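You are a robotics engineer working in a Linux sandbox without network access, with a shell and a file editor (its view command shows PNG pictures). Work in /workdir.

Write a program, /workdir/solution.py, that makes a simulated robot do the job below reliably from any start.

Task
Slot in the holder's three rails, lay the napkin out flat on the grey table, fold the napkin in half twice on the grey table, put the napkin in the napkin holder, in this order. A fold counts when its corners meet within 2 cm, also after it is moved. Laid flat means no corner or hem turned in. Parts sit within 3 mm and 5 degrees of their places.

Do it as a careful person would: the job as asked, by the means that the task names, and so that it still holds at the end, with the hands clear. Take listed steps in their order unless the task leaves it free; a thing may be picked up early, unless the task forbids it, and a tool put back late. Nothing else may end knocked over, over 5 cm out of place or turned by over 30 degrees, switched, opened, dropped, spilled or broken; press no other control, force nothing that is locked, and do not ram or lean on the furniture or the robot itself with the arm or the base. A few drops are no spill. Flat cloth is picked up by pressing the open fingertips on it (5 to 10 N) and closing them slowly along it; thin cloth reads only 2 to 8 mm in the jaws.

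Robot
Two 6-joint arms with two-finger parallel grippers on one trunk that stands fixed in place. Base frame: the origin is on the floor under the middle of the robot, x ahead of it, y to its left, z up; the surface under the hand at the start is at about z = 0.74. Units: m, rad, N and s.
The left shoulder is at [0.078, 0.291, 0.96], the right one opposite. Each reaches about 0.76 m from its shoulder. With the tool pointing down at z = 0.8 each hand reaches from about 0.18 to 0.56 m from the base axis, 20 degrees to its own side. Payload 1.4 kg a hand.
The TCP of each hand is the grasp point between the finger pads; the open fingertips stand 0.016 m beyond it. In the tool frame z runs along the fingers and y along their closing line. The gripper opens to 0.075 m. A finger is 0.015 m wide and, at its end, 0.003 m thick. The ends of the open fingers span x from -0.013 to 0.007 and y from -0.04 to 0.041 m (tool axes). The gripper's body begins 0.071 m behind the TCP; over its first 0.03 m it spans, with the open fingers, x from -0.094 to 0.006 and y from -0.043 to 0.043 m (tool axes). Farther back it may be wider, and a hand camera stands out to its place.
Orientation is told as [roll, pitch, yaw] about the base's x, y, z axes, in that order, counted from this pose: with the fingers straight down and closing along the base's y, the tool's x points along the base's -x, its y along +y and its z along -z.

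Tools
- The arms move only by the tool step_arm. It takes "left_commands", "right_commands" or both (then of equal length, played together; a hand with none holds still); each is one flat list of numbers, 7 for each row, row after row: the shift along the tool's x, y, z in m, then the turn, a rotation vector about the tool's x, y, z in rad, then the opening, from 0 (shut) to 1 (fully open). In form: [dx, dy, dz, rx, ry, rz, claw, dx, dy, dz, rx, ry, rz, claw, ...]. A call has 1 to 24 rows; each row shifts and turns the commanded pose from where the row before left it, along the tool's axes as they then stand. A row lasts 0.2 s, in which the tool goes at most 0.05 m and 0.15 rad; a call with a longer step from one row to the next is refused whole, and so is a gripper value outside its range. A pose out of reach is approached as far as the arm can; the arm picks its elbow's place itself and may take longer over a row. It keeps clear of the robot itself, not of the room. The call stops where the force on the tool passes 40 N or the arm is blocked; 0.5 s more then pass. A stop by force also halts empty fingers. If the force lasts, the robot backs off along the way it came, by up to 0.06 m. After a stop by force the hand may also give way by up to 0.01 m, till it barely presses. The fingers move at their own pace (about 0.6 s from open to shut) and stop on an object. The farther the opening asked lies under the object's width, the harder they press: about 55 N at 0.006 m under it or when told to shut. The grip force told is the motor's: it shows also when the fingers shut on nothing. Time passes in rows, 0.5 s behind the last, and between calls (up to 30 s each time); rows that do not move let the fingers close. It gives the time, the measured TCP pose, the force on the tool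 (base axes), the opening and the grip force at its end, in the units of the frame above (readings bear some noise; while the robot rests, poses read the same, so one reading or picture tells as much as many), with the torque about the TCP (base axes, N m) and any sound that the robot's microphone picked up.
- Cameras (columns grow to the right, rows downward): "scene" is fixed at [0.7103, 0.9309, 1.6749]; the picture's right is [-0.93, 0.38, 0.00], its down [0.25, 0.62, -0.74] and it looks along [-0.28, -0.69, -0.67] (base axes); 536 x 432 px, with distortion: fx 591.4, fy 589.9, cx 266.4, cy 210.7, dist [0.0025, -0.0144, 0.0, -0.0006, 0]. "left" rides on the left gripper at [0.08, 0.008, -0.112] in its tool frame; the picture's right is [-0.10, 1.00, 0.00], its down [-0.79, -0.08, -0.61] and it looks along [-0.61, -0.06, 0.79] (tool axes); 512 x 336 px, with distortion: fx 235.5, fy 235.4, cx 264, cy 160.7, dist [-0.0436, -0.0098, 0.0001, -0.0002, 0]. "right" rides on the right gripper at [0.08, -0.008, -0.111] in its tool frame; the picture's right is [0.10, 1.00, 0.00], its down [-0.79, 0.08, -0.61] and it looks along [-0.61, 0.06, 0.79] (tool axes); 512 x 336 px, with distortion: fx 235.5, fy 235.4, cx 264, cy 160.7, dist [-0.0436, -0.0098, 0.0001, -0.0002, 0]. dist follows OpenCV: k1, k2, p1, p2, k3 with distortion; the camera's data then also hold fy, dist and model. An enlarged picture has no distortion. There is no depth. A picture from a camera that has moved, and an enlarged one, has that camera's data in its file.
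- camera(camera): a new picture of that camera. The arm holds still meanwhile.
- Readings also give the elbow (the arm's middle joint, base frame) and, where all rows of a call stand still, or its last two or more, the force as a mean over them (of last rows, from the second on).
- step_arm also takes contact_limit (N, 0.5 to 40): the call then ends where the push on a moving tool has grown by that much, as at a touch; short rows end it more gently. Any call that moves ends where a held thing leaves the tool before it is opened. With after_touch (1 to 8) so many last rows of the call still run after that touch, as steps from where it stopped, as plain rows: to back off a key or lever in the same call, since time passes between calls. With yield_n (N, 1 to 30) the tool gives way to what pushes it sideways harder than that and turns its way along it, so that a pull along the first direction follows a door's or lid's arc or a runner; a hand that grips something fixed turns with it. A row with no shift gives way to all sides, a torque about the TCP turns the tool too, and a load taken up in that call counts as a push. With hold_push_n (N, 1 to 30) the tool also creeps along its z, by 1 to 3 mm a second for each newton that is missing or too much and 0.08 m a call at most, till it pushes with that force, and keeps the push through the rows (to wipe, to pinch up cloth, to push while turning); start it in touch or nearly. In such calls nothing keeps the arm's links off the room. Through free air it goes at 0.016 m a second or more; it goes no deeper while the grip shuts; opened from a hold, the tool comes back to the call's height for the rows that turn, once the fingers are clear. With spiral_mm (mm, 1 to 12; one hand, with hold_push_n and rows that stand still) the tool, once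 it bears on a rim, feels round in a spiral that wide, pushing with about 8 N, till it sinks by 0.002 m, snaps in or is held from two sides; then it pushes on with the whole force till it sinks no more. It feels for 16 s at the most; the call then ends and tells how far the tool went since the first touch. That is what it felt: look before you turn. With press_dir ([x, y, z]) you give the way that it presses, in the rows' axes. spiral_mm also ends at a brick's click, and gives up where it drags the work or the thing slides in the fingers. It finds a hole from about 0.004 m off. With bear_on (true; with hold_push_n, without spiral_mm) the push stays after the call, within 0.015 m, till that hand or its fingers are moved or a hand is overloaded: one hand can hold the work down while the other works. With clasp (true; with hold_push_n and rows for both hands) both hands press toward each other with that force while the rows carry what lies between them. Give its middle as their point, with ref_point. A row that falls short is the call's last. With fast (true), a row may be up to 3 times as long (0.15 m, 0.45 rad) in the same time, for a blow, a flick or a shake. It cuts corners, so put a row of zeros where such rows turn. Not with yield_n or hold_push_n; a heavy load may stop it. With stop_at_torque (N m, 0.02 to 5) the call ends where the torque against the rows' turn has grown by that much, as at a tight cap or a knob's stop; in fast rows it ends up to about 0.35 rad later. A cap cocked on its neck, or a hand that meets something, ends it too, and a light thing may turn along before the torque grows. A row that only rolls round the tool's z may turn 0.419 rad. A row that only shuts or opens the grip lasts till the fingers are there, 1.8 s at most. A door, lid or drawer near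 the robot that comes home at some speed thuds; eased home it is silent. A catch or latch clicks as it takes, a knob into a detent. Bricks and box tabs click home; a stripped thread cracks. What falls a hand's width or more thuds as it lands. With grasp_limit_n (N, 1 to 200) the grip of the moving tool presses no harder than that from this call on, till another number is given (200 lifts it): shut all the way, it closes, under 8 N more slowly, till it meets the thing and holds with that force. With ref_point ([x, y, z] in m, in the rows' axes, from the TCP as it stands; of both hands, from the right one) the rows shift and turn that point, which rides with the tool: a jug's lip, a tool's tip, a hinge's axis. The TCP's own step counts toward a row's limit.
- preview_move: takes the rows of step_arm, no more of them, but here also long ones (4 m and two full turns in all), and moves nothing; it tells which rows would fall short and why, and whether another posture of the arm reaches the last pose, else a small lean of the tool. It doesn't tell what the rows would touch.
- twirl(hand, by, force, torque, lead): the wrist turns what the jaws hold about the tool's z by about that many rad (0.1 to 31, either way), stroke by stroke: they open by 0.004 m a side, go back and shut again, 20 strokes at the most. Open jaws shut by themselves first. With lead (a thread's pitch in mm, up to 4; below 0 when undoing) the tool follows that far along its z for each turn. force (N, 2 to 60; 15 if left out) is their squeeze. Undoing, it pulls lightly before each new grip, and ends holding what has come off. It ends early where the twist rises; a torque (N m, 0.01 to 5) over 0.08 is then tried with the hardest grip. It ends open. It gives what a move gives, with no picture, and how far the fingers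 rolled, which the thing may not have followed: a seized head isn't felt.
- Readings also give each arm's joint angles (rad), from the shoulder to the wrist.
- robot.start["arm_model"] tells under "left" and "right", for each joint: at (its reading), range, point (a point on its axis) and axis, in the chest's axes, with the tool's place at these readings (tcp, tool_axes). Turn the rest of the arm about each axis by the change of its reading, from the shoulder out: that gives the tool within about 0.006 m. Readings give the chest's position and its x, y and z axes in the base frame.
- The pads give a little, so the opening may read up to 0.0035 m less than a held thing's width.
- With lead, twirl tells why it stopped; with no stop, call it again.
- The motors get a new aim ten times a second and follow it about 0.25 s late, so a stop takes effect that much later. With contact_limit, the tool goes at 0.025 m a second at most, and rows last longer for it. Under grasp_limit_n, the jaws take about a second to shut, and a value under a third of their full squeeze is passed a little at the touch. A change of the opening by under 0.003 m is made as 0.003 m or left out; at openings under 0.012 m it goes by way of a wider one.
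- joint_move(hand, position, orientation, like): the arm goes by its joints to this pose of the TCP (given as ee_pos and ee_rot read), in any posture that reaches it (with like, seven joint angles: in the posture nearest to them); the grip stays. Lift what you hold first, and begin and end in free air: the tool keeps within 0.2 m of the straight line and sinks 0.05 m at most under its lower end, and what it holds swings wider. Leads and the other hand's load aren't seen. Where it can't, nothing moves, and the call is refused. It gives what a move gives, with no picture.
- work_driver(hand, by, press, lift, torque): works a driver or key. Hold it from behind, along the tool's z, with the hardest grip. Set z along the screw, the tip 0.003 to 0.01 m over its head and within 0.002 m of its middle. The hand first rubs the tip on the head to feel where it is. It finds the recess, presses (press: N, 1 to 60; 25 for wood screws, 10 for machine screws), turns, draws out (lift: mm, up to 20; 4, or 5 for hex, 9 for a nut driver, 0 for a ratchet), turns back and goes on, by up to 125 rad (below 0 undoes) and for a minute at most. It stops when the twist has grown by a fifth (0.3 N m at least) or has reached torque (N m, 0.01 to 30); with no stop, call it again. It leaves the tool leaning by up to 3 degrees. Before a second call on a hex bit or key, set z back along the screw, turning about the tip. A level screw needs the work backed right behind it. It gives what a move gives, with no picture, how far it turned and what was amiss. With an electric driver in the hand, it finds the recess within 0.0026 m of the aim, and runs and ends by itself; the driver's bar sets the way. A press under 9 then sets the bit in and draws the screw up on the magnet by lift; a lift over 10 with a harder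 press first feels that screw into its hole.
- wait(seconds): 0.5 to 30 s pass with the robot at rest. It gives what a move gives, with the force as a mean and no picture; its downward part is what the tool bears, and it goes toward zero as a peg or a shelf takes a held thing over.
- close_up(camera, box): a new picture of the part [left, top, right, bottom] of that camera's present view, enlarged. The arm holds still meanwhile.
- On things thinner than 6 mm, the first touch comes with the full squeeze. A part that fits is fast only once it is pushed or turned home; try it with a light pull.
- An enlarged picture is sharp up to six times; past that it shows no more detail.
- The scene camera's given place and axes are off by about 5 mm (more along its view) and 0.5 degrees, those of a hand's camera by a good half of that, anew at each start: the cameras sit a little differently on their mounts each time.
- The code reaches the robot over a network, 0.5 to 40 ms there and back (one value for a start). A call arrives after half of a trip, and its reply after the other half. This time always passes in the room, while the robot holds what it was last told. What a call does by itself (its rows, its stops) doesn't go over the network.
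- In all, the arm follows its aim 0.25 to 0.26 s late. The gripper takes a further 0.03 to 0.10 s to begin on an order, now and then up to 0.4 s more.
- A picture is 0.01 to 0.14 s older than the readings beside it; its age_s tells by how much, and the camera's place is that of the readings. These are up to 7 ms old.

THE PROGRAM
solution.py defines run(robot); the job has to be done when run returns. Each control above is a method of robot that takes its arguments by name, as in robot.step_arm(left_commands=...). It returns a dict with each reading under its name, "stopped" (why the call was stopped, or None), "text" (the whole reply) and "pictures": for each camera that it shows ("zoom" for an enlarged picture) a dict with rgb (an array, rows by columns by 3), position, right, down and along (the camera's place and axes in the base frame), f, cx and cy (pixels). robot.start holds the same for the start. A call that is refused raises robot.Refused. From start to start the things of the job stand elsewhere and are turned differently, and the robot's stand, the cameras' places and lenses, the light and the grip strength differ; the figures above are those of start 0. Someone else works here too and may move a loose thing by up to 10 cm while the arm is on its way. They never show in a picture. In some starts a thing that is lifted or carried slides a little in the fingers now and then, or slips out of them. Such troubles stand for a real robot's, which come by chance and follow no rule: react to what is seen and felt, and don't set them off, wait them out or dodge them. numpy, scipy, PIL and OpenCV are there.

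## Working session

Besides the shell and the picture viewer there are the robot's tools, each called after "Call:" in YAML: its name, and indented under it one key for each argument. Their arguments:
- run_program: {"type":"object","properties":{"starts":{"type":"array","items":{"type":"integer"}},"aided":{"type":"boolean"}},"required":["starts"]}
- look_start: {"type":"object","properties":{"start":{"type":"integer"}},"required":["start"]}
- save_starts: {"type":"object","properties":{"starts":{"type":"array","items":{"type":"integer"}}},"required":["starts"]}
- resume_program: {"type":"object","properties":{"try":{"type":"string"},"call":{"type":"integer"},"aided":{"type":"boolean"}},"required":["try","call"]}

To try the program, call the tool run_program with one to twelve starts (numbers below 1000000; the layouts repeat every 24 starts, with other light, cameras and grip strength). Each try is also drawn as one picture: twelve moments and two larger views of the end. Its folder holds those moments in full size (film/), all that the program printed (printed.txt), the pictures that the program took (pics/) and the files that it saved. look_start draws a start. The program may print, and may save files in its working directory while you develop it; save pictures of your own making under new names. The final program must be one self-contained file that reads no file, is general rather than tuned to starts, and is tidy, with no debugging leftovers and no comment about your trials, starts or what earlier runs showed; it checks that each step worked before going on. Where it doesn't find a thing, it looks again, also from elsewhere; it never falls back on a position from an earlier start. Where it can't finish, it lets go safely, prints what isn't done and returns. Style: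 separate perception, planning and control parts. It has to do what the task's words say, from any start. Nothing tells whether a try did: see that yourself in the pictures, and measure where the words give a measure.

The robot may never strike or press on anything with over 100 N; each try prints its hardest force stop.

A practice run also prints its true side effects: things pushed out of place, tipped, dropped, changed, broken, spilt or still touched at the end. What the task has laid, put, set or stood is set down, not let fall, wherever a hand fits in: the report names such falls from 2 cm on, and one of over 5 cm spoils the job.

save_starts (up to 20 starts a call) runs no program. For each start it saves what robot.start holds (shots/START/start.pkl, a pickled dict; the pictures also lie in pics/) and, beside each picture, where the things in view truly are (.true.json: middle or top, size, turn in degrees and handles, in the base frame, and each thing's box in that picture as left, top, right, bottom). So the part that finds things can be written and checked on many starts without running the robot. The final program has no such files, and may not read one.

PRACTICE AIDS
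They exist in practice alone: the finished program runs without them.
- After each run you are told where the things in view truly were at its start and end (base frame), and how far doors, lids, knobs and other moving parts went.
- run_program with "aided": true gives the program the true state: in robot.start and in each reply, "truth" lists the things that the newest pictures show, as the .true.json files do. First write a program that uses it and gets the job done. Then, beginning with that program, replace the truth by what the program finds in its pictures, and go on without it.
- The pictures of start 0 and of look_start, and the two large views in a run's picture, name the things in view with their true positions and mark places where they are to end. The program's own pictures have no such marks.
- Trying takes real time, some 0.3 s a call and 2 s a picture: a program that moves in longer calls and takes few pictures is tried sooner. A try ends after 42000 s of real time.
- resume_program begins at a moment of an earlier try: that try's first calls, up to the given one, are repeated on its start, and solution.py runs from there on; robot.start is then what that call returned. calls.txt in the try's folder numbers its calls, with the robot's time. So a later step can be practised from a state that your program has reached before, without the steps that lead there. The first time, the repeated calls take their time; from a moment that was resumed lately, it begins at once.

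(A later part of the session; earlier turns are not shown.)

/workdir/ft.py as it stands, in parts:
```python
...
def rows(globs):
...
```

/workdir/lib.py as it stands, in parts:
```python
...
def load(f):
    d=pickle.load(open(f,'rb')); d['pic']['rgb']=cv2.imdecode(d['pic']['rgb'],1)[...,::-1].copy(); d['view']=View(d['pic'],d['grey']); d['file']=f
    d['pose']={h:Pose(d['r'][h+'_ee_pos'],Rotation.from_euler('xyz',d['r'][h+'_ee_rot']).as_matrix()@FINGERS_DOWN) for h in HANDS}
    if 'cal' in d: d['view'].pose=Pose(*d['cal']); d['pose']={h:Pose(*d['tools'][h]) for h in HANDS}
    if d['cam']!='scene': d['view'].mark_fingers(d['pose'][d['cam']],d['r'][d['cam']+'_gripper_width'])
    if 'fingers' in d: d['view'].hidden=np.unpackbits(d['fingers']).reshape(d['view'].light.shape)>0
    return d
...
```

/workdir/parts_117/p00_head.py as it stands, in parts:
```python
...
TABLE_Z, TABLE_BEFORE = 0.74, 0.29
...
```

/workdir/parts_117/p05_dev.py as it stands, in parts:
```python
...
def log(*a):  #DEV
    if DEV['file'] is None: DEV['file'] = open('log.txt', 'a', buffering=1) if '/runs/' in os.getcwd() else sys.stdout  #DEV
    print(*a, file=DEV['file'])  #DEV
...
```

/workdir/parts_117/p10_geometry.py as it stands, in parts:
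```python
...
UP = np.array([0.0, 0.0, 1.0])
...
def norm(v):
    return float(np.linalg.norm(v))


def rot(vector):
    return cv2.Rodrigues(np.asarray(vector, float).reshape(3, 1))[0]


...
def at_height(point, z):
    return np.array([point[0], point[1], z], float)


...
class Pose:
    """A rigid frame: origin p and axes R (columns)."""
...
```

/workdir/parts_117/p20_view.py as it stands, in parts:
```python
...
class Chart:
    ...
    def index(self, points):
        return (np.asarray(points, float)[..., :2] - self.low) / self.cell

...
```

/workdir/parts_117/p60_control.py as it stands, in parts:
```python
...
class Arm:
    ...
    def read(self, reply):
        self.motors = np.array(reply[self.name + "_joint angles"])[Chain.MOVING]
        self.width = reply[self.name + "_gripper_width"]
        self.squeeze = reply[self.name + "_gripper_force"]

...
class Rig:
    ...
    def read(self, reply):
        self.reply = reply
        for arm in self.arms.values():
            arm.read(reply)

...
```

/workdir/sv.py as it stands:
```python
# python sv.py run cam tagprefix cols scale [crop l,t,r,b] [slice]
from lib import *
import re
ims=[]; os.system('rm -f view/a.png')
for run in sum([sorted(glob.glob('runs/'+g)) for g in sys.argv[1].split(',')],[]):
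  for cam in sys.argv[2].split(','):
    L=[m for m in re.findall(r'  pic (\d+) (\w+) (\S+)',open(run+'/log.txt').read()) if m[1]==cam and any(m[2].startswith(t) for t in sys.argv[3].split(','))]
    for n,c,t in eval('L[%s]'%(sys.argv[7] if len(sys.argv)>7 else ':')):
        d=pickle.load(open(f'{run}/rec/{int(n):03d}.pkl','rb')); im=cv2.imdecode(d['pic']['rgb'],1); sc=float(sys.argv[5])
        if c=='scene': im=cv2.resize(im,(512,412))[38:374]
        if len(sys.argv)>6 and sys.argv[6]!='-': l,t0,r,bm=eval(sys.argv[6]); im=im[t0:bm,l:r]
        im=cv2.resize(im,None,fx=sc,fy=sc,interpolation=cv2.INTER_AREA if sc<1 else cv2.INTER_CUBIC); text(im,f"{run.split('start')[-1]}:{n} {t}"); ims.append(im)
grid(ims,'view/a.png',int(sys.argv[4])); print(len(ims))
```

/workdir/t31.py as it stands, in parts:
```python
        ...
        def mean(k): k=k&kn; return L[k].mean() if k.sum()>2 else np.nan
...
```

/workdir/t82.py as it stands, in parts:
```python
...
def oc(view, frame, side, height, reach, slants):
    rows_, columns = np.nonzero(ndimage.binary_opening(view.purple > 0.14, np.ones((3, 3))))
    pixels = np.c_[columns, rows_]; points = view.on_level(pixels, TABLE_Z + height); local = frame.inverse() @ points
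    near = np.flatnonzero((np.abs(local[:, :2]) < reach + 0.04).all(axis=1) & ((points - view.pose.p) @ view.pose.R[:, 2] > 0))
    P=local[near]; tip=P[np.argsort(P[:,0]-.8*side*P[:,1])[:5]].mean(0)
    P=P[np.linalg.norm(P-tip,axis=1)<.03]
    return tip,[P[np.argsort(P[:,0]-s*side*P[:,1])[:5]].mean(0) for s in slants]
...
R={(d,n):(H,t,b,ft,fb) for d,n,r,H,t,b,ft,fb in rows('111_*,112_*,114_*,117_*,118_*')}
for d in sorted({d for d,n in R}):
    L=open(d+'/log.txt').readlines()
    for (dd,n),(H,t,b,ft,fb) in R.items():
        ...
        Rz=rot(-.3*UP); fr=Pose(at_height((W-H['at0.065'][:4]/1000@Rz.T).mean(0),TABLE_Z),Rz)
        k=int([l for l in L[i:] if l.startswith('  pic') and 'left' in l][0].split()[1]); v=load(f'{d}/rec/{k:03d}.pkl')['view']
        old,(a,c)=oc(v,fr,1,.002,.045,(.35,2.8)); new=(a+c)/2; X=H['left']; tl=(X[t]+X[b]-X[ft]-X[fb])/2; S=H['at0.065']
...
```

```bash
cd /workdir && python sv.py '114_*,118_*' left at 5 1.1 60,0,340,240 0:1; cat > t85.py <<'E'
from ft import *
f=lambda v:'(%+3d,%+3d)'%tuple(v[:2])
for d,n,r,H,t,b,ft,fb in rows(sys.argv[1]):
    if n>1: continue
    lo=lambda k:(H[k][ft]+H[k][fb])/2; up=lambda k:(H[k][t]+H[k][b])/2
    print(d[-3:],'ready',f(up('ready')),'at',up('at').round(),'aside',up('aside').round(),'land',up('land').round(),'left',f(up('left')),'low land->left',f(lo('left')-lo('land')),'top-low',f(up('left')-lo('left')))
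E
python t85.py '114_*,118_*'
```

```text
19
167 ready ( -2, -7) at [14.  7. 23.] aside [14.  2. 30.] land [16.  2. 27.] left ( +1,+11) low land->left ( +0,+13) top-low ( -4, -9)
168 ready ( +2, -8) at [28.  8. 28.] aside [24.  7. 23.] land [26.  6. 18.] left (+16,+10) low land->left ( -1, +1) top-low ( +9, +8)
169 ready ( +3, -5) at [15.  4. 12.] aside [18.  4. 24.] land [22.  6. 26.] left (+12, +8) low land->left ( +0, +0) top-low ( +0, -1)
170 ready ( +6, -2) at [17.  6. 20.] aside [16.  4. 24.] land [18.  6. 22.] left (+12,+10) low land->left ( +0, +0) top-low ( +7, +0)
171 ready ( +4, -2) at [16.  6. 20.] aside [14.  4. 22.] land [12.  0. 17.] left ( +9, +6) low land->left ( +0, +0) top-low ( -3, +0)
172 ready ( +9, -4) at [20.  8. 14.] aside [22.  7. 26.] land [24.  3. 21.] left (+13, +8) low land->left ( +0, +0) top-low ( -3, +1)
173 ready ( -6,-12) at [ 4.  4. 16.] aside [ 7.  2. 24.] land [ 9. -6. 21.] left ( +9, +8) low land->left ( +0, +2) top-low (+12, +1)
174 ready (-11,-11) at [ 4.  4. 18.] aside [ 6.  2. 32.] land [ 0.  2. 30.] left ( +0,+13) low land->left ( -2, +0) top-low (+16,+24)
175 ready ( -4,-13) at [ 9. -1. 22.] aside [10. -1. 27.] land [ 8. -2. 28.] left ( -6, -3) low land->left ( +0, +2) top-low ( -2, +0)
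176 ready ( -9, -6) at [ 5.  7. 16.] aside [ 4.  6. 16.] land [-2.  6. 11.] left ( -2,+13) low land->left ( +0, +0) top-low ( +3,+11)
177 ready ( +0,-14) at [ 5.  4. 20.] aside [ 7.  4. 28.] land [ 6.  6. 21.] left ( -2,+11) low land->left ( +0, +0) top-low (+10, +9)
178 ready ( +4,-19) at [12. -8. 14.] aside [16. -6. 24.] land [12. -2. 18.] left ( +9,+12) low land->left ( +0, +3) top-low (-10, -2)
188 ready ( -1, -3) at [12.  8. 20.] aside [13.  6. 27.] land [22.  8. 24.] left (+10, +6) low land->left ( +0, +0) top-low ( +1,-12)
189 ready (-12, -5) at [ 2.  0. 32.] aside [-1. -0. 32.] land [ 0.  2. 30.] left (-10, +8) low land->left ( +1, +7) top-low ( -9,-14)
190 ready ( -5,-15) at [  4. -10.  17.] aside [ 6. -9. 22.] land [ 2. -8. 20.] left ( -6, +3) low land->left ( +0, +0) top-low ( +8, +2)
191 ready ( +4, -3) at [12.  4. 14.] aside [17.  2. 30.] land [22.  0. 25.] left ( +2, +1) low land->left ( -1,+27) top-low ( +7,-32)
192 ready ( +7, -3) at [24.  8. 20.] aside [27.  4. 27.] land [22.  8. 22.] left (+16,+11) low land->left ( +0, +0) top-low (+19, +5)
193 ready ( +0, -6) at [ 6. -6. 16.] aside [ 6. -6. 16.] land [ 46. -54.  18.] left (+42,-49) low land->left ( +0, +0) top-low (+76,+27)
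194 ready ( -1, +3) at [ 7. 14. 12.] aside [12. 16. 22.] land [18. 18. 22.] left ( +5,+18) low land->left ( +1, +4) top-low ( -4, +0)
```

View /workdir/view/a.png

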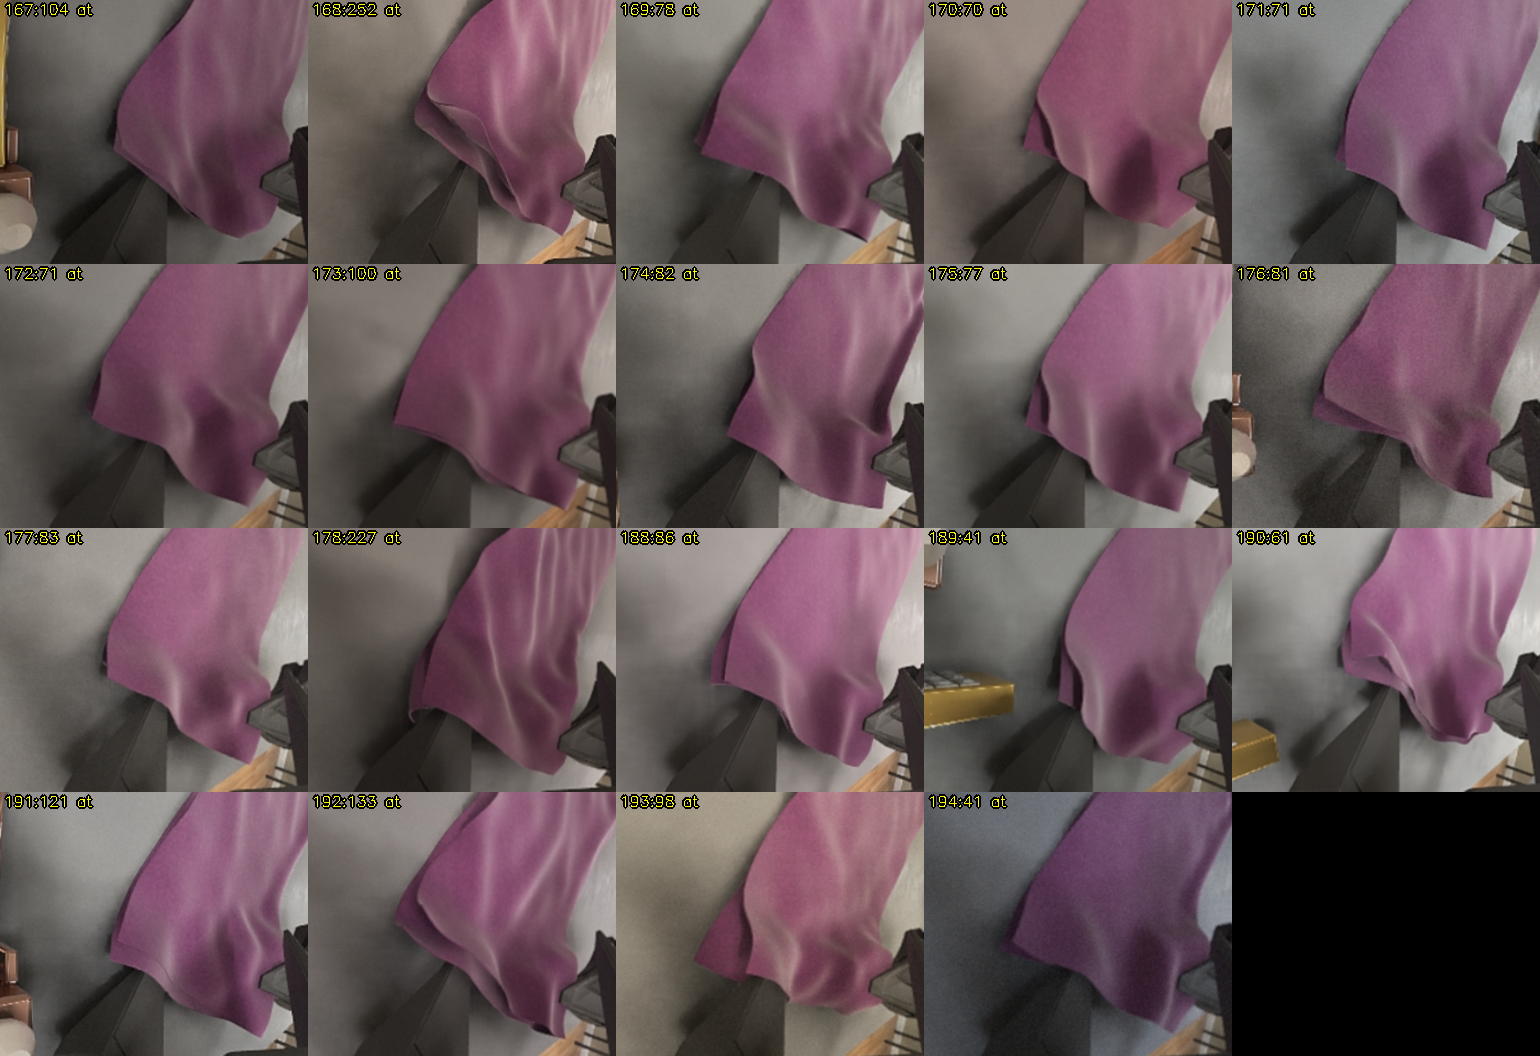

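```bash
cd /workdir && cat > t86.py <<'E'
exec(open('t82.py').read().split("for d in sorted({")[0])
def shot_at(d,L,H,tag,yaw):
    i=[i for i,l in enumerate(L) if l.startswith('HEM '+tag+' ') and np.array_equal(np.array(ast.literal_eval(l[l.index('[['):])),H[tag])][0]
    l=[l for l in L[:i] if l.startswith('NAPKIN')][-1]; W=np.array(ast.literal_eval(l[l.index('[['):l.index(']]')+2]))/1000
    Rz=rot(yaw*UP); fr=Pose(at_height((W-H[tag][:4]/1000@Rz.T).mean(0),TABLE_Z),Rz)
    k=int([l for l in L[i:] if l.startswith('  pic') and 'left' in l][0].split()[1]); return load(f'{d}/rec/{k:03d}.pkl')['view'],fr
for (d,n),(H,t,b,ft,fb) in R.items():
    L=open(d+'/log.txt').readlines(); X=H['left']; tl=(X[t]+X[b]-H['land'][ft]-H['land'][fb])/2
    if 'at0.065' not in H or norm((X[fb]-X[ft])[:2])>30 or norm(tl[:2])>25: continue
    v,fr=shot_at(d,L,H,'at0.065',-.3); old,(a,c)=oc(v,fr,1,.002,.045,(.35,2.8)); e=tl+((a+c)/2-old)*1000
    v,fr=shot_at(d,L,H,'at',-.55); o,(a,c)=oc(v,fr,1,.018,.02,(.35,2.8))
    print(d[5:],n,f(e),f(o*1000),f(a*1000),f(c*1000),'z',X[[t,b],2]); A.append([*e[:2],*o[:2]*1000,a[0]*1000,c[1]*1000,X[[t,b],2].max()])
A=np.array(A); A=A[A[:,6]<13]; print(A.mean(0).round(1),A.std(0).round(1))
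for cols in ([2,3],[4,5]):
  for k in (0,1):
    M=np.c_[A[:,cols],np.ones(len(A))]; w=np.linalg.lstsq(M,A[:,k],rcond=None)[0]; print(cols,k,w.round(2),(A[:,k]-M@w).std().round(1),(A[:,k]-A[:,cols[k]]).std().round(1))
E
python t86.py
```

```text
111_start146 1 ( +5, +7) ( +7, +9) ( +7, +8) (+10,+10) z [6. 2.]
111_start147 1 ( +4, +5) ( +8, +6) ( +8, +6) (+10, +8) z [4. 3.]
111_start148 1 ( +5, +6) ( +9,+10) ( +8, +9) (+11,+11) z [5. 3.]
111_start150 1 ( -2, -7) (+14,-21) (+13,-22) (+34, +0) z [6. 5.]
111_start151 2 ( +4, +0) ( +8, +4) ( +8, +4) (+22,+11) z [7. 3.]
111_start152 1 ( +2, +3) ( +9, +5) ( +8, +3) (+19,+11) z [2. 2.]
111_start153 1 ( +6, +1) ( +6, +8) ( +6, +8) ( +7, +9) z [10.  2.]
111_start155 1 ( +9, +9) ( +1, +9) ( +1, +9) ( +5,+11) z [8. 2.]
112_start154 1 ( -7, -1) ( +6,-20) ( +5,-22) (+31, -5) z [6. 3.]
112_start156 1 (+15, +3) ( +8, +4) ( +8, +3) (+17, +9) z [3. 5.]
112_start157 1 ( +8, +7) (+13, +1) (+12, +1) (+25, +8) z [5. 2.]
112_start161 1 (+19, +0) ( +6, +9) ( +6, +8) (+13,+12) z [33. 28.]
112_start162 1 (+12, +0) (+16, +8) (+16, +8) (+17, +9) z [5. 2.]
112_start162 2 ( +5, +2) ( +3, +8) ( +3, +7) (+11,+11) z [5. 2.]
112_start163 2 (+15, +7) ( +7, +7) ( +6, +7) (+14,+11) z [14. 14.]
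112_start164 1 (+14, +5) ( +7,+10) ( +6,+10) ( +7,+11) z [9. 1.]
112_start165 1 ( +0, +0) ( +5, -6) ( +4, -7) (+20, +2) z [8. 2.]
114_start167 1 ( +1, +8) (+11, +1) (+11, +0) (+27,+10) z [6. 4.]
114_start168 1 (+11,+10) (+21,+10) (+21, +9) (+26,+13) z [ 4. 12.]
114_start169 1 (+11, +4) (+10,+11) ( +8, +6) (+12,+12) z [2. 2.]
114_start170 1 (+12, +2) (+11, +4) (+11, +3) (+26,+10) z [6. 3.]
114_start171 1 ( -2, +0) (+10, +1) ( +9, +0) (+31,+10) z [2. 1.]
114_start172 1 ( +5, +8) ( +9, +8) ( +7, +4) (+11, +9) z [8. 3.]
114_start172 2 ( +4, +5) ( +4,+11) ( +4,+11) ( +6,+12) z [2. 1.]
114_start173 1 (+15, +6) ( +5, +5) ( +5, +4) (+12, +8) z [3. 2.]
114_start175 1 ( -4, -2) ( +7, -1) ( +7, -1) (+14, +1) z [8. 3.]
114_start176 1 ( +5,+12) ( +6,+13) ( +5,+12) (+13,+16) z [5. 2.]
114_start177 1 ( +9, +8) (+16, +6) (+13, +2) (+30,+14) z [4. 4.]
114_start178 1 ( -6, +3) ( -1, -9) ( -2,-10) (+15, +0) z [7. 3.]
117_start185 1 ( +5, +4) ( +6, +9) ( +6, +8) ( +7, +9) z [2. 1.]
118_start188 1 (+11, -4) ( +8, +5) ( +8, +4) (+17,+11) z [5. 3.]
118_start189 1 ( +0, -3) (+13,-14) (+12,-15) (+36, +1) z [9. 2.]
118_start189 2 ( -7, -6) (+11,-15) (+10,-16) (+34, +1) z [3. 2.]
118_start190 1 ( +8, +1) (+16, +4) (+14, +0) (+39,+16) z [ 3. 10.]
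118_start191 1 ( +6, -4) ( +8, -1) ( +8, -2) (+18, +3) z [4. 6.]
118_start192 1 (+19, +5) (+18, +9) (+17, +9) (+21,+11) z [14. 15.]
118_start194 1 ( +2, +6) ( +2,+10) ( +1, +9) ( +3,+11) z [8. 2.]
118_start194 2 ( +4, +6) ( +7, +8) ( +6, +7) ( +9, +9) z [1. 1.]
[5.1 3.2 9.  3.1 8.4 8.8 5.7] [6.2 4.9 4.6 9.1 4.4 4.9 2.6]
[2, 3] 0 [0.4  0.48 0.06] 4.2 6.7
[2, 3] 1 [-0.05  0.38  2.5 ] 3.5 6.6
[4, 5] 0 [ 0.21  0.81 -3.82] 4.5 6.6
[4, 5] 1 [-0.23  0.69 -0.86] 3.6 4.1
```

```bash
cd /workdir && python sv.py '118_*' left ready 4 1.1 80,0,400,240 0:1; grep -h "depth right\|  hang \|^HEM ready\|^HEM before" runs/118_start193/log.txt | head -8
```

```text
7
HEM before 0.002 0.0406 [[-7, -8, 1], [-5, -8, 1], [328, -9, 1], [326, -8, 7], [20, -141, 34], [91, -188, 69]]
  depth right -0.010633286748401605
HEM ready 0.0729 0.002 [[-1, -6, 1], [2, -7, 1], [331, -9, 1], [329, -8, 7], [4, -120, 47], [41, -133, 47]]
  hang [-0.0042 -0.023   0.    ] 0.015
  hang [-0.0028 -0.0198  0.    ] 0.027657943814907632
  hang [-0.0008 -0.0184  0.    ] 0.03852532607834785
  hang [-0.009   0.0057  0.    ] 0.048619933985286044
HEM ready 0.0733 0.002 [[-16, -24, 4], [95, -98, -2], [-65, -152, -2], [8, -1, -2], [4, -121, 46], [45, -132, 45]]
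```

View /workdir/view/a.png

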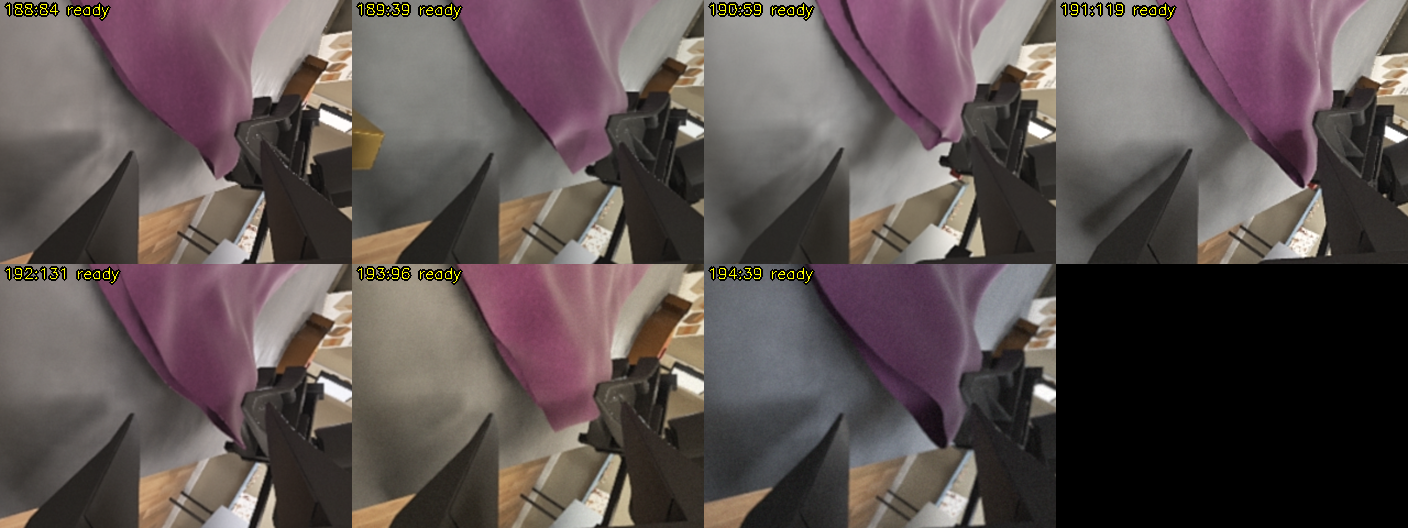

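```bash
cd /workdir && ls && wc -l parts/* && cat parts/p74*
```

```text
an1.py
an10.py
an11.py
an12.py
an13.py
an14.py
an15.py
an16.py
an2.py
an3.py
an4.py
an5.py
an6.py
an7.py
an8.py
an9.py
av.py
big.py
build.py
coll.pkl
crop.py
ds.pkl
ds.py
ds1.log
ds1.pkl
ds2.pkl
ds3.pkl
dv.py
e.py
e1.py
e2.py
e3.py
ed.py
err.pkl
err2.pkl
exp.py
exp_comb.py
exp_full.py
exp_turn.py
expc.py
f1.py
f2.py
fc.py
fl.sh
ft.py
fz.py
gr.py
grid.py
hm.py
lg.sh
lib.py
ly.py
lying.pkl
mock.py
mock2.py
mt.py
none.py
parts
parts_039
parts_043
parts_049
parts_050
parts_061
parts_072
parts_076
parts_078
parts_082
parts_090
parts_094
parts_101
parts_102
parts_104
parts_110
parts_111
parts_113
parts_114
parts_117
pics
pin.py
plan.py
pv.py
q1.py
q2.py
q3.py
q4.py
rt.py
runs
rv.py
sheet.py
shots
solution.py
st.py
start0
sv.py
t1.py
t10.py
t11.py
t12.py
t13.py
t14.py
t15.py
t16.py
t17.py
t18.py
t19.py
t2.py
t20.py
t21.py
t22.py
t23.py
t24.py
t25.py
t26.py
t27.py
t28.py
t29.py
t3.py
t30.py
t31.py
t32.py
t33.py
t4.py
t40.py
t41.py
t42.py
t43.py
t44.py
t45.py
t46.py
t47.py
t48.py
t49.py
t5.py
t51.py
t52.py
t53.py
t54.py
t6.py
t60.py
t61.py
t62.py
t63.py
t64.py
t65.py
t66.py
t67.py
t68.py
t69.py
t7.py
t70.py
t71.py
t72.py
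t73.py
t74.py
t75.py
t76.py
t77.py
t78.py
t79.py
t8.py
t80.py
t81.py
t82.py
t83.py
t84.py
t85.py
t86.py
t9.py
tl.sh
v.py
view
zc.py
    18 parts/base0.py
    93 parts/dev.py
    35 parts/p00_head.py
    66 parts/p05_dev.py
    95 parts/p10_geometry.py
   192 parts/p20_view.py
   103 parts/p22_holder.py
    93 parts/p24_calibration.py
   116 parts/p26_rails.py
   114 parts/p30_napkin.py
    76 parts/p32_sheet.py
    84 parts/p34_hems.py
   108 parts/p40_kin.py
   132 parts/p42_poses.py
   261 parts/p44_grips.py
   127 parts/p45_folds.py
   103 parts/p46_slots.py
   246 parts/p60_control.py
   210 parts/p70_job.py
   158 parts/p72_cloth.py
   271 parts/p74_spread.py
   241 parts/p76_rails.py
   303 parts/p78_fold.py
    47 parts/p90_run.py
  3292 total


class Spreader:
    """Lays the napkin out flat: takes two corners, lets it hang from them and draws it down on the table.

    The pinched hem lands turned in. It is slid over the table's edge, where it falls open, and drawn back."""

    HANG, FREE = 0.32, NAPKIN_SIDE - Grip.CREST - 0.031
    ACROSS = direction(np.pi / 2)
    TRIANGLE = ((0.285, HANG, 0.5), (0.365, 0.28, 0.8), (0.245, 0.21, 0.6), (0.165, 0.16, 0.3), (0.08, 0.08, -0.1), (0.0, 0.012, -0.5))
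    CATCH = np.array([0.45, -0.15, TABLE_Z + 0.18])
    ROUNDS = 50

    def __init__(self, bench):
        self.bench, self.rig, self.hands = bench, bench.rig, ClothHands(bench)
        self.shun, self.slides, self.combs, self.turns = [], 0, 0, 0

    def lay_flat(self, corners=(), anew=False):
        """Gives the napkin as a sheet, once it lies flat. Of a folded one, corners lists where it is open. Anew, it is taken up in any case."""
        bench, best, stale = self.bench, 0.3 * bool(corners), 0
        self.shun, self.combs, self.turns = [(corner, -5.0) for corner in corners], 2, 0
        for number in range(self.ROUNDS):
            sheet = None if anew and number == 0 else bench.see_sheet(Pose(self.middle), SPREAD)
            if sheet is not None and sheet.is_neat(SPREAD):
                checkpoint(bench, f'flat_{DEV["calls"]}'); log('FLAT')  #DEV
                return Sheet(sheet.frame, SPREAD)
            DEV['tag'] = f'survey{number}'  #DEV
            napkin = bench.find_napkin(self.middle)
            checkpoint(bench, f'round_{DEV["calls"]}')  #DEV
            share = napkin.area / NAPKIN_SIDE ** 2
            log(f'AREA {share:.2f}')  #DEV
            if self.take_out(napkin, number) or self.comb(napkin) or share > 0.85 and self.turn(sheet):
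                continue
            if best > 0 and share < 0.6 or stale > (2 if best < 0.88 else 6):
                self.unfurl(napkin)
                best, stale = 0.3, 0
            elif self.take_hem(napkin):
                best, stale = (share, 0) if share > best + 0.04 else (best, stale + 1)
            for arm in self.hands.holding():
                log('TOW')  #DEV
                self.tow(arm)
        raise Halt("the napkin is not laid out flat")

    def take_out(self, napkin, number):
        """Tows a napkin that lies in the holder out onto the table. Tells whether it lay there."""
        bench, arm, holder = self.bench, self.rig.left, self.bench.holder
        if np.abs(holder.inverse() @ napkin.centre)[:2].max() > BASE_HALF - 0.02:
            return False
        spot = np.clip(holder.inverse() @ napkin.spots(direction(-2.36 + 1.2 * np.sin(2 * number)))[0], -0.065, 0.065)
        raised = pinch_pose(arm, holder @ at_height(spot, POST_TOP), heading(outward(arm, holder.p)), 0.8, holder)[0]
        log('TAKEOUT', spot, raised is not None)  #DEV
        if raised is None:
            return False
        pose = raised.shifted((BASE_TOP - POST_TOP) * UP)
        bench.rest([self.rig.right])
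        bench.travel({arm: hovering(pose)}, Grip.NARROW)
        if not self.hands.pinch({arm: pose}, Grip.NARROW + 0.01 * (number % 2)):
            self.rig.go(arm, arm.goal.shifted(0.14 * UP), speed=0.02, free=False)
            self.tow(arm)
        return True

    def comb(self, napkin):
        """Opens the hem of a napkin that was just laid, or draws in what then still hangs over the edge. Tells whether it did."""
        comb, strokes = Comb(self.bench.arms, napkin, self.bench.holder), None
        if comb.spread and self.combs == 0:
            strokes = comb.push_and_pull(self.middle)
        elif comb.spread and self.combs == 1 and comb.nears.min() < comb.edge + 0.005:
            strokes = [comb.pull(self.middle)]
        self.combs += 1
        if not strokes or not all(strokes):
            return False
        self.hands.press_along(*strokes)
        return True

    def turn(self, sheet):
        """Gives a spread sheet a quarter turn that brings a flap toward the table's edge, to be opened there. Tells whether it did.

        A flap that has been over the edge is folded upward: then the far hem is to be taken, which turns the sheet over."""
        if sheet is None:
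            return False
        flaps = sheet.frame.inverse() @ sheet.ragged(SPREAD)
        far = flaps[flaps[:, 0] > -0.1]
        if abs(self.turns) == 3 or len(far) == 0 and sheet.has_size(SPREAD):
            self.shun += [(sheet.at(-1, side), 4.0) for side in (-1, 1)]
            log('FLIP')  #DEV
            return False
        way = np.sign(self.turns) or (-1 if far[:, 1].sum() < 0 else 1)
        frames = [sheet.frame, flat_pose(self.middle - 0.04 * self.ACROSS, way * np.pi / 4), flat_pose(self.middle, way * 1.65)]
        strokes = plan_turn(self.bench.arms, frames, self.bench.holder)
        log('TURN', way, bool(strokes))  #DEV
        if strokes:
            self.hands.press_along(*strokes)
            self.turns, self.combs = self.turns + way, 0
        return bool(strokes)

    @property
    def near(self):
        """How far ahead the near hem is to lie, for the left hand to reach the far one."""
        x, y, _ = self.bench.holder.p
        return max(np.interp(y, (0.15, 0.2), (0.22, 0.245)), x - TABLE_BEFORE + 0.008)

    @property
    def last(self):
        """How far ahead the hands end when they lay the napkin down."""
        return max(self.bench.holder.p[0] - TABLE_BEFORE + 0.035, NEAREST_X)

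    @property
    def middle(self):
        return self.place(self.near + NAPKIN_SIDE / 2, 0.0)

    def place(self, x, height, width=NAPKIN_SIDE):
        """The middle of a hem that lies across the table, beside the holder."""
        return np.array([x, min(self.bench.holder.p[1] - BASE_HALF - 0.04, 0.04) - max(width, NAPKIN_SIDE) / 2, TABLE_Z + height])

    def aim(self, grips):
        """Hovers over the grips and finds their tips again from close by. Tells whether the cloth is still there."""
        self.bench.travel({grip.arm: hovering(grip.pose) for grip in grips}, JAW_TRAVEL)
        DEV['tag'] = 'hover'  #DEV
        for grip in grips:
            sight = Sight(self.rig.look(grip.arm.name))
            region = np.linalg.norm(TABLE_CHART.points(TABLE_Z) - grip.point, axis=-1) < 0.06
            near = [corner for corner in sight.corners(region)
                    if norm(corner.point - grip.corner.point) < 0.04 and corner.inward @ grip.corner.inward > 0.6]
            corner = min(near, key=lambda c: c.flaw + 50 * norm(c.point - grip.corner.point), default=None)
            if corner is not None and corner.flaw < 3.5:
                log('  re-aim', grip.arm.name, ((corner.point - grip.corner.point) * 1000).round(), f'{grip.corner.flaw:.1f} -> {corner.flaw:.1f}')  #DEV
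                corner.flaw = min(corner.flaw, grip.corner.flaw)
                grip.corner = corner
            if not grip.place(sight.cloth | ~sight.known & region, self.bench.holder):
                return False
        return True

    def take(self, grips):
        """Pinches the cloth at the grips. Gives those that hold it."""
        empty = grips
        for tilt in (0.0, 0.02, -0.02):
            if not empty or not self.aim(empty):
                break
            arms = self.hands.pinch({grip.arm: tilted(grip.pose, tilt) for grip in empty}, grips[0].opening,
                                    [grip.arm for grip in empty if grip.corner.flaw < 1.8])
            empty = [grip for grip in empty if grip.arm in arms]
        if empty: log('TAKE failed')  #DEV
        self.shun += [(grip.corner.point, 1.5) for grip in empty]
        return [grip for grip in grips if grip not in empty]

    def tow(self, arm):
        """Lets the napkin hang from one hand and lays it down across the table."""
        first, last = self.place(0.42, self.HANG) + 0.1 * self.ACROSS, self.place(0.42, 0.015) - 0.2 * self.ACROSS
        if arm is self.rig.left:
            first[1], last[1] = max(last[1], -0.22), first[1] + 0.03
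        yaw = np.clip(tool_yaw(arm.goal), *np.sort([-1.6 * arm.side, 0.6 * arm.side]))
        self.rig.go(arm, arm.goal.shifted(max(0.0, TABLE_Z + 0.1 - arm.tip[2]) * UP))
        self.bench.rest([self.rig.other(arm)])
        self.bench.travel({arm: carry_pose(first, yaw)})
        self.rig.go(arm, carry_pose(last, yaw), speed=0.03)
        self.hands.let_go([arm], 0.04)

    def hang(self, yaws, top):
        """Lifts both hands and turns them to these yaws, till the hem hangs across at top. Draws it taut, and gives that span."""
        rig, hands = self.rig, self.hands
        begin = {arm: tool_yaw(arm.goal) for arm in yaws}
        line, middle = rig.left.tip - rig.right.tip, at_height((rig.left.tip + rig.right.tip) / 2, TABLE_Z + 0.12)
        span = min(norm(line) - 0.005, 0.33)
        rig.move({arm: Way(arm.goal.shifted(0.08 * UP)) for arm in yaws},
                 *[hands.abreast({arm: begin[arm] + part * (yaws[arm] - begin[arm]) for arm in yaws}, middle + part * (top - middle),
                                 direction(heading(line) + part * wrap(np.pi / 2 - heading(line))), span + part * max(0.0, 0.18 - span))
                   for part in (0.25, 0.5, 0.75, 1.0)], speed=0.03)
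        span = hands.stretch(yaws, top, self.ACROSS, max(span, 0.18), 0.4)
        zoom(rig, 'z-hang', top - 0.15 * UP, 0.2); log(f'HANG span {span:.3f} yaws {np.round(list(yaws.values()), 2)}')  #DEV
        return span

    def draw_down(self, yaws, span, stations):
        """Takes both hands through stations: how far before their last one, how high, and the tilt. Tells whether they keep the napkin."""
        if len(self.hands.holding()) == 2:
            self.rig.move(*[self.hands.abreast(yaws, self.place(self.last + x, height, span + 0.025), self.ACROSS, span, tilt)
                            for x, height, tilt in stations], speed=0.025, free=False)
        return len(self.hands.holding()) == 2

    def lay(self, yaws):
        """Hangs the napkin up between the hands, draws it down on the table toward the robot, and lets go of it."""
        self.shun, self.combs, self.turns = [], 0, 0
        span = self.hang(yaws, self.place(self.last + 0.285, self.HANG))
        descent = np.linspace((self.FREE - 0.03, self.FREE - 0.015, 0.56), (0.0, 0.012, -0.5), 5)
        if self.draw_down(yaws, span, [(0.365, self.FREE + 0.04, 0.8), (0.365, self.FREE + 0.02, 0.8), *descent]):
            self.hands.let_go(list(yaws))

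    def take_hem(self, napkin):
        """Takes the napkin up by the likeliest hem and lays it down again. False if it has only slid that hem nearer."""
        bench, holder = self.bench, self.bench.holder
        hems = likely_hems(napkin, self.shun)
        cost, grips = choose_grips(napkin, hems, bench.arms, holder)
        log('  hems', [(round(c, 1), a.point[:2].round(2).tolist(), b.point[:2].round(2).tolist()) for c, a, b in hems[:3]], round(cost, 1))  #DEV
        if hems and cost > hems[0][0] + 1.2 and self.slides < 2:
            motion = bring_within_reach(napkin, *hems[0][1:], holder)
            if self.hands.slide(napkin.spots(unit(motion @ napkin.centre - napkin.centre)), motion):
                self.shun, self.slides = [(motion @ place, cost) for place, cost in self.shun], self.slides + 1
                return False
        if grips: log('GRIPS', [(g.corner.point[:2].round(3).tolist(), round(g.corner.flaw, 1), round(float(g.cost), 2)) for g in grips], f"toward{'f' * bool(np.cross(grips[1].point - grips[0].point, napkin.centre - grips[0].point)[2] < 0)}{'*' * hold_hem(grips)}:{corner_ids(grips)}")  #DEV
        held, self.slides = self.take(grips), 0
        if len(held) == 2:
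            self.lay({grip.arm: grip.yaw for grip in held})
        elif held:
            self.hands.unpinch([held[0].arm], Grip.WIDE)
        return True

    def unfurl(self, napkin):
        """Gets hold of a hem however the napkin lies, and lays it down by that.

        Whatever it hangs from, its lowest point is a corner. Held up by both, its lowest point is a corner next to that one."""
        bench, holder, (left, right) = self.bench, self.bench.holder, self.bench.arms
        grips = choose_tip(napkin, right, holder, self.shun) or choose_tip(napkin, left, holder, self.shun)
        if not grips:
            raise Halt("the napkin lies out of reach")
        log('GRIPS', [(g.corner.point[:2].round(3).tolist(), round(g.corner.flaw, 1), round(float(g.cost), 2)) for g in grips], f"U:{corner_ids(grips)}")  #DEV
        bench.rest([self.rig.other(grips[0].arm)])
        if not self.take(grips) or grips[0].arm is left:
            return
        self.shun, yaws = [], {arm: -arm.side * np.pi / 2 for arm in bench.arms}
        if not self.catch(left, right) or not self.draw_down(yaws, norm(left.tip - right.tip) - 0.03, self.TRIANGLE):
            return
        self.hands.let_go([right])
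        self.rig.go(left, leaning_off(left, holder), speed=0.02)
        bench.travel({right: view_pose(right, self.place(self.last + 0.17, 0.0), 1.2, 0.33, 0.4) or rest_pose(right)}, JAW_TRAVEL)
        DEV['tag'] = 'apex'  #DEV
        napkin = Napkin([Sight(self.rig.look(right.name))], bench.keep_out)
        grips = choose_apex(napkin, right, left, holder) if napkin.found else []
        log('APEX', f"{np.linalg.norm(corners_true() - left.tip, axis=1).argmin() if corners_true() is not None else ''}{corner_ids(grips)}")  #DEV
        if self.take(grips):
            self.lay(yaws | {right: grips[0].yaw})
        else:
            bench.rest([right])
            self.hands.let_go([left])

    def catch(self, arm, giver):
        """The giver holds the napkin high and turns it till its lowest tip shows edge on. Tells whether the arm then takes that tip."""
        rig, top, yaw = self.rig, self.CATCH + 0.37 * UP, heading(outward(arm, self.CATCH))

        def sighting(pose, line):
            rig.go(arm, pose, JAW_TRAVEL, speed=0.025)
            DEV['tag'] = 'low'  #DEV
            view = rig.look(arm.name)
            return view.pose.p, *(hanging_tip(view, line) or (None, np.inf))

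        rig.go(giver, giver.goal.shifted(0.1 * UP))
        self.bench.travel({giver: dangling(giver, top, 0.0)})
        self.bench.travel({arm: pointing(self.CATCH, yaw, 0.14)})
        for number, roll in enumerate((0.0, 0.0, 0.7, 1.4, -0.7, -1.4, -0.35, 0.35, 1.05, 0.0, -1.05)):
            rig.go(giver, dangling(giver, top, roll), speed=0.02)
            if giver not in self.hands.holding():
                break
            eye, point, width = sighting(pointing(self.CATCH, yaw, 0.14), top)
            rise = -0.1 if point is None else self.CATCH[2] - point[2]
            log(f'  tip roll {roll} length {top[2] - self.CATCH[2] + rise:.3f} rise {rise:.3f} width {width:.3f}')  #DEV
            top[2] = np.clip(top[2] + rise, self.CATCH[2] + 0.15, self.CATCH[2] + 0.44)
            if abs(rise) > 0.045 or width > 0.022 + 0.0015 * number:
                continue
            second_eye, second, _ = sighting(pointing(self.CATCH, yaw - 0.6, 0.14), top)
            aim = point if second is None else crossing((eye, second_eye), (point, second))
            if norm(aim - self.CATCH) > 0.13:
                continue
            way = heading(aim - eye)
            near = sighting(pointing(aim, way, 0.06, 1.5), aim)[1]
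            aim = near if near is not None and norm(near - aim) < 0.04 else aim
            rig.go(arm, pointing(aim, way, -0.02, 1.5), 0.06, speed=0.015, settle=0.005)
            DEV['tag'] = 'low-in'; rig.look(arm.name)  #DEV
            rig.move({arm: Way(pointing(aim, way, -0.021, 1.5), 0.0)}, {arm: Way()}, speed=0.009, free=False)
            DEV['tag'] = 'low-shut'; rig.look(arm.name); log('CATCH', round(arm.width * 1000, 1), corners_true() is not None and sorted(((arm.pose.inverse() @ corners_true() - FINGERTIP) * 1000).round().astype(int).tolist(), key=norm)[:2])  #DEV
            if self.hands.HOLDS < arm.width < 0.005:
                return True
            rig.move({arm: Way(opening=0.06)}, {arm: Way(pointing(aim, way, 0.06, 1.5))}, speed=0.025)
        return False
```

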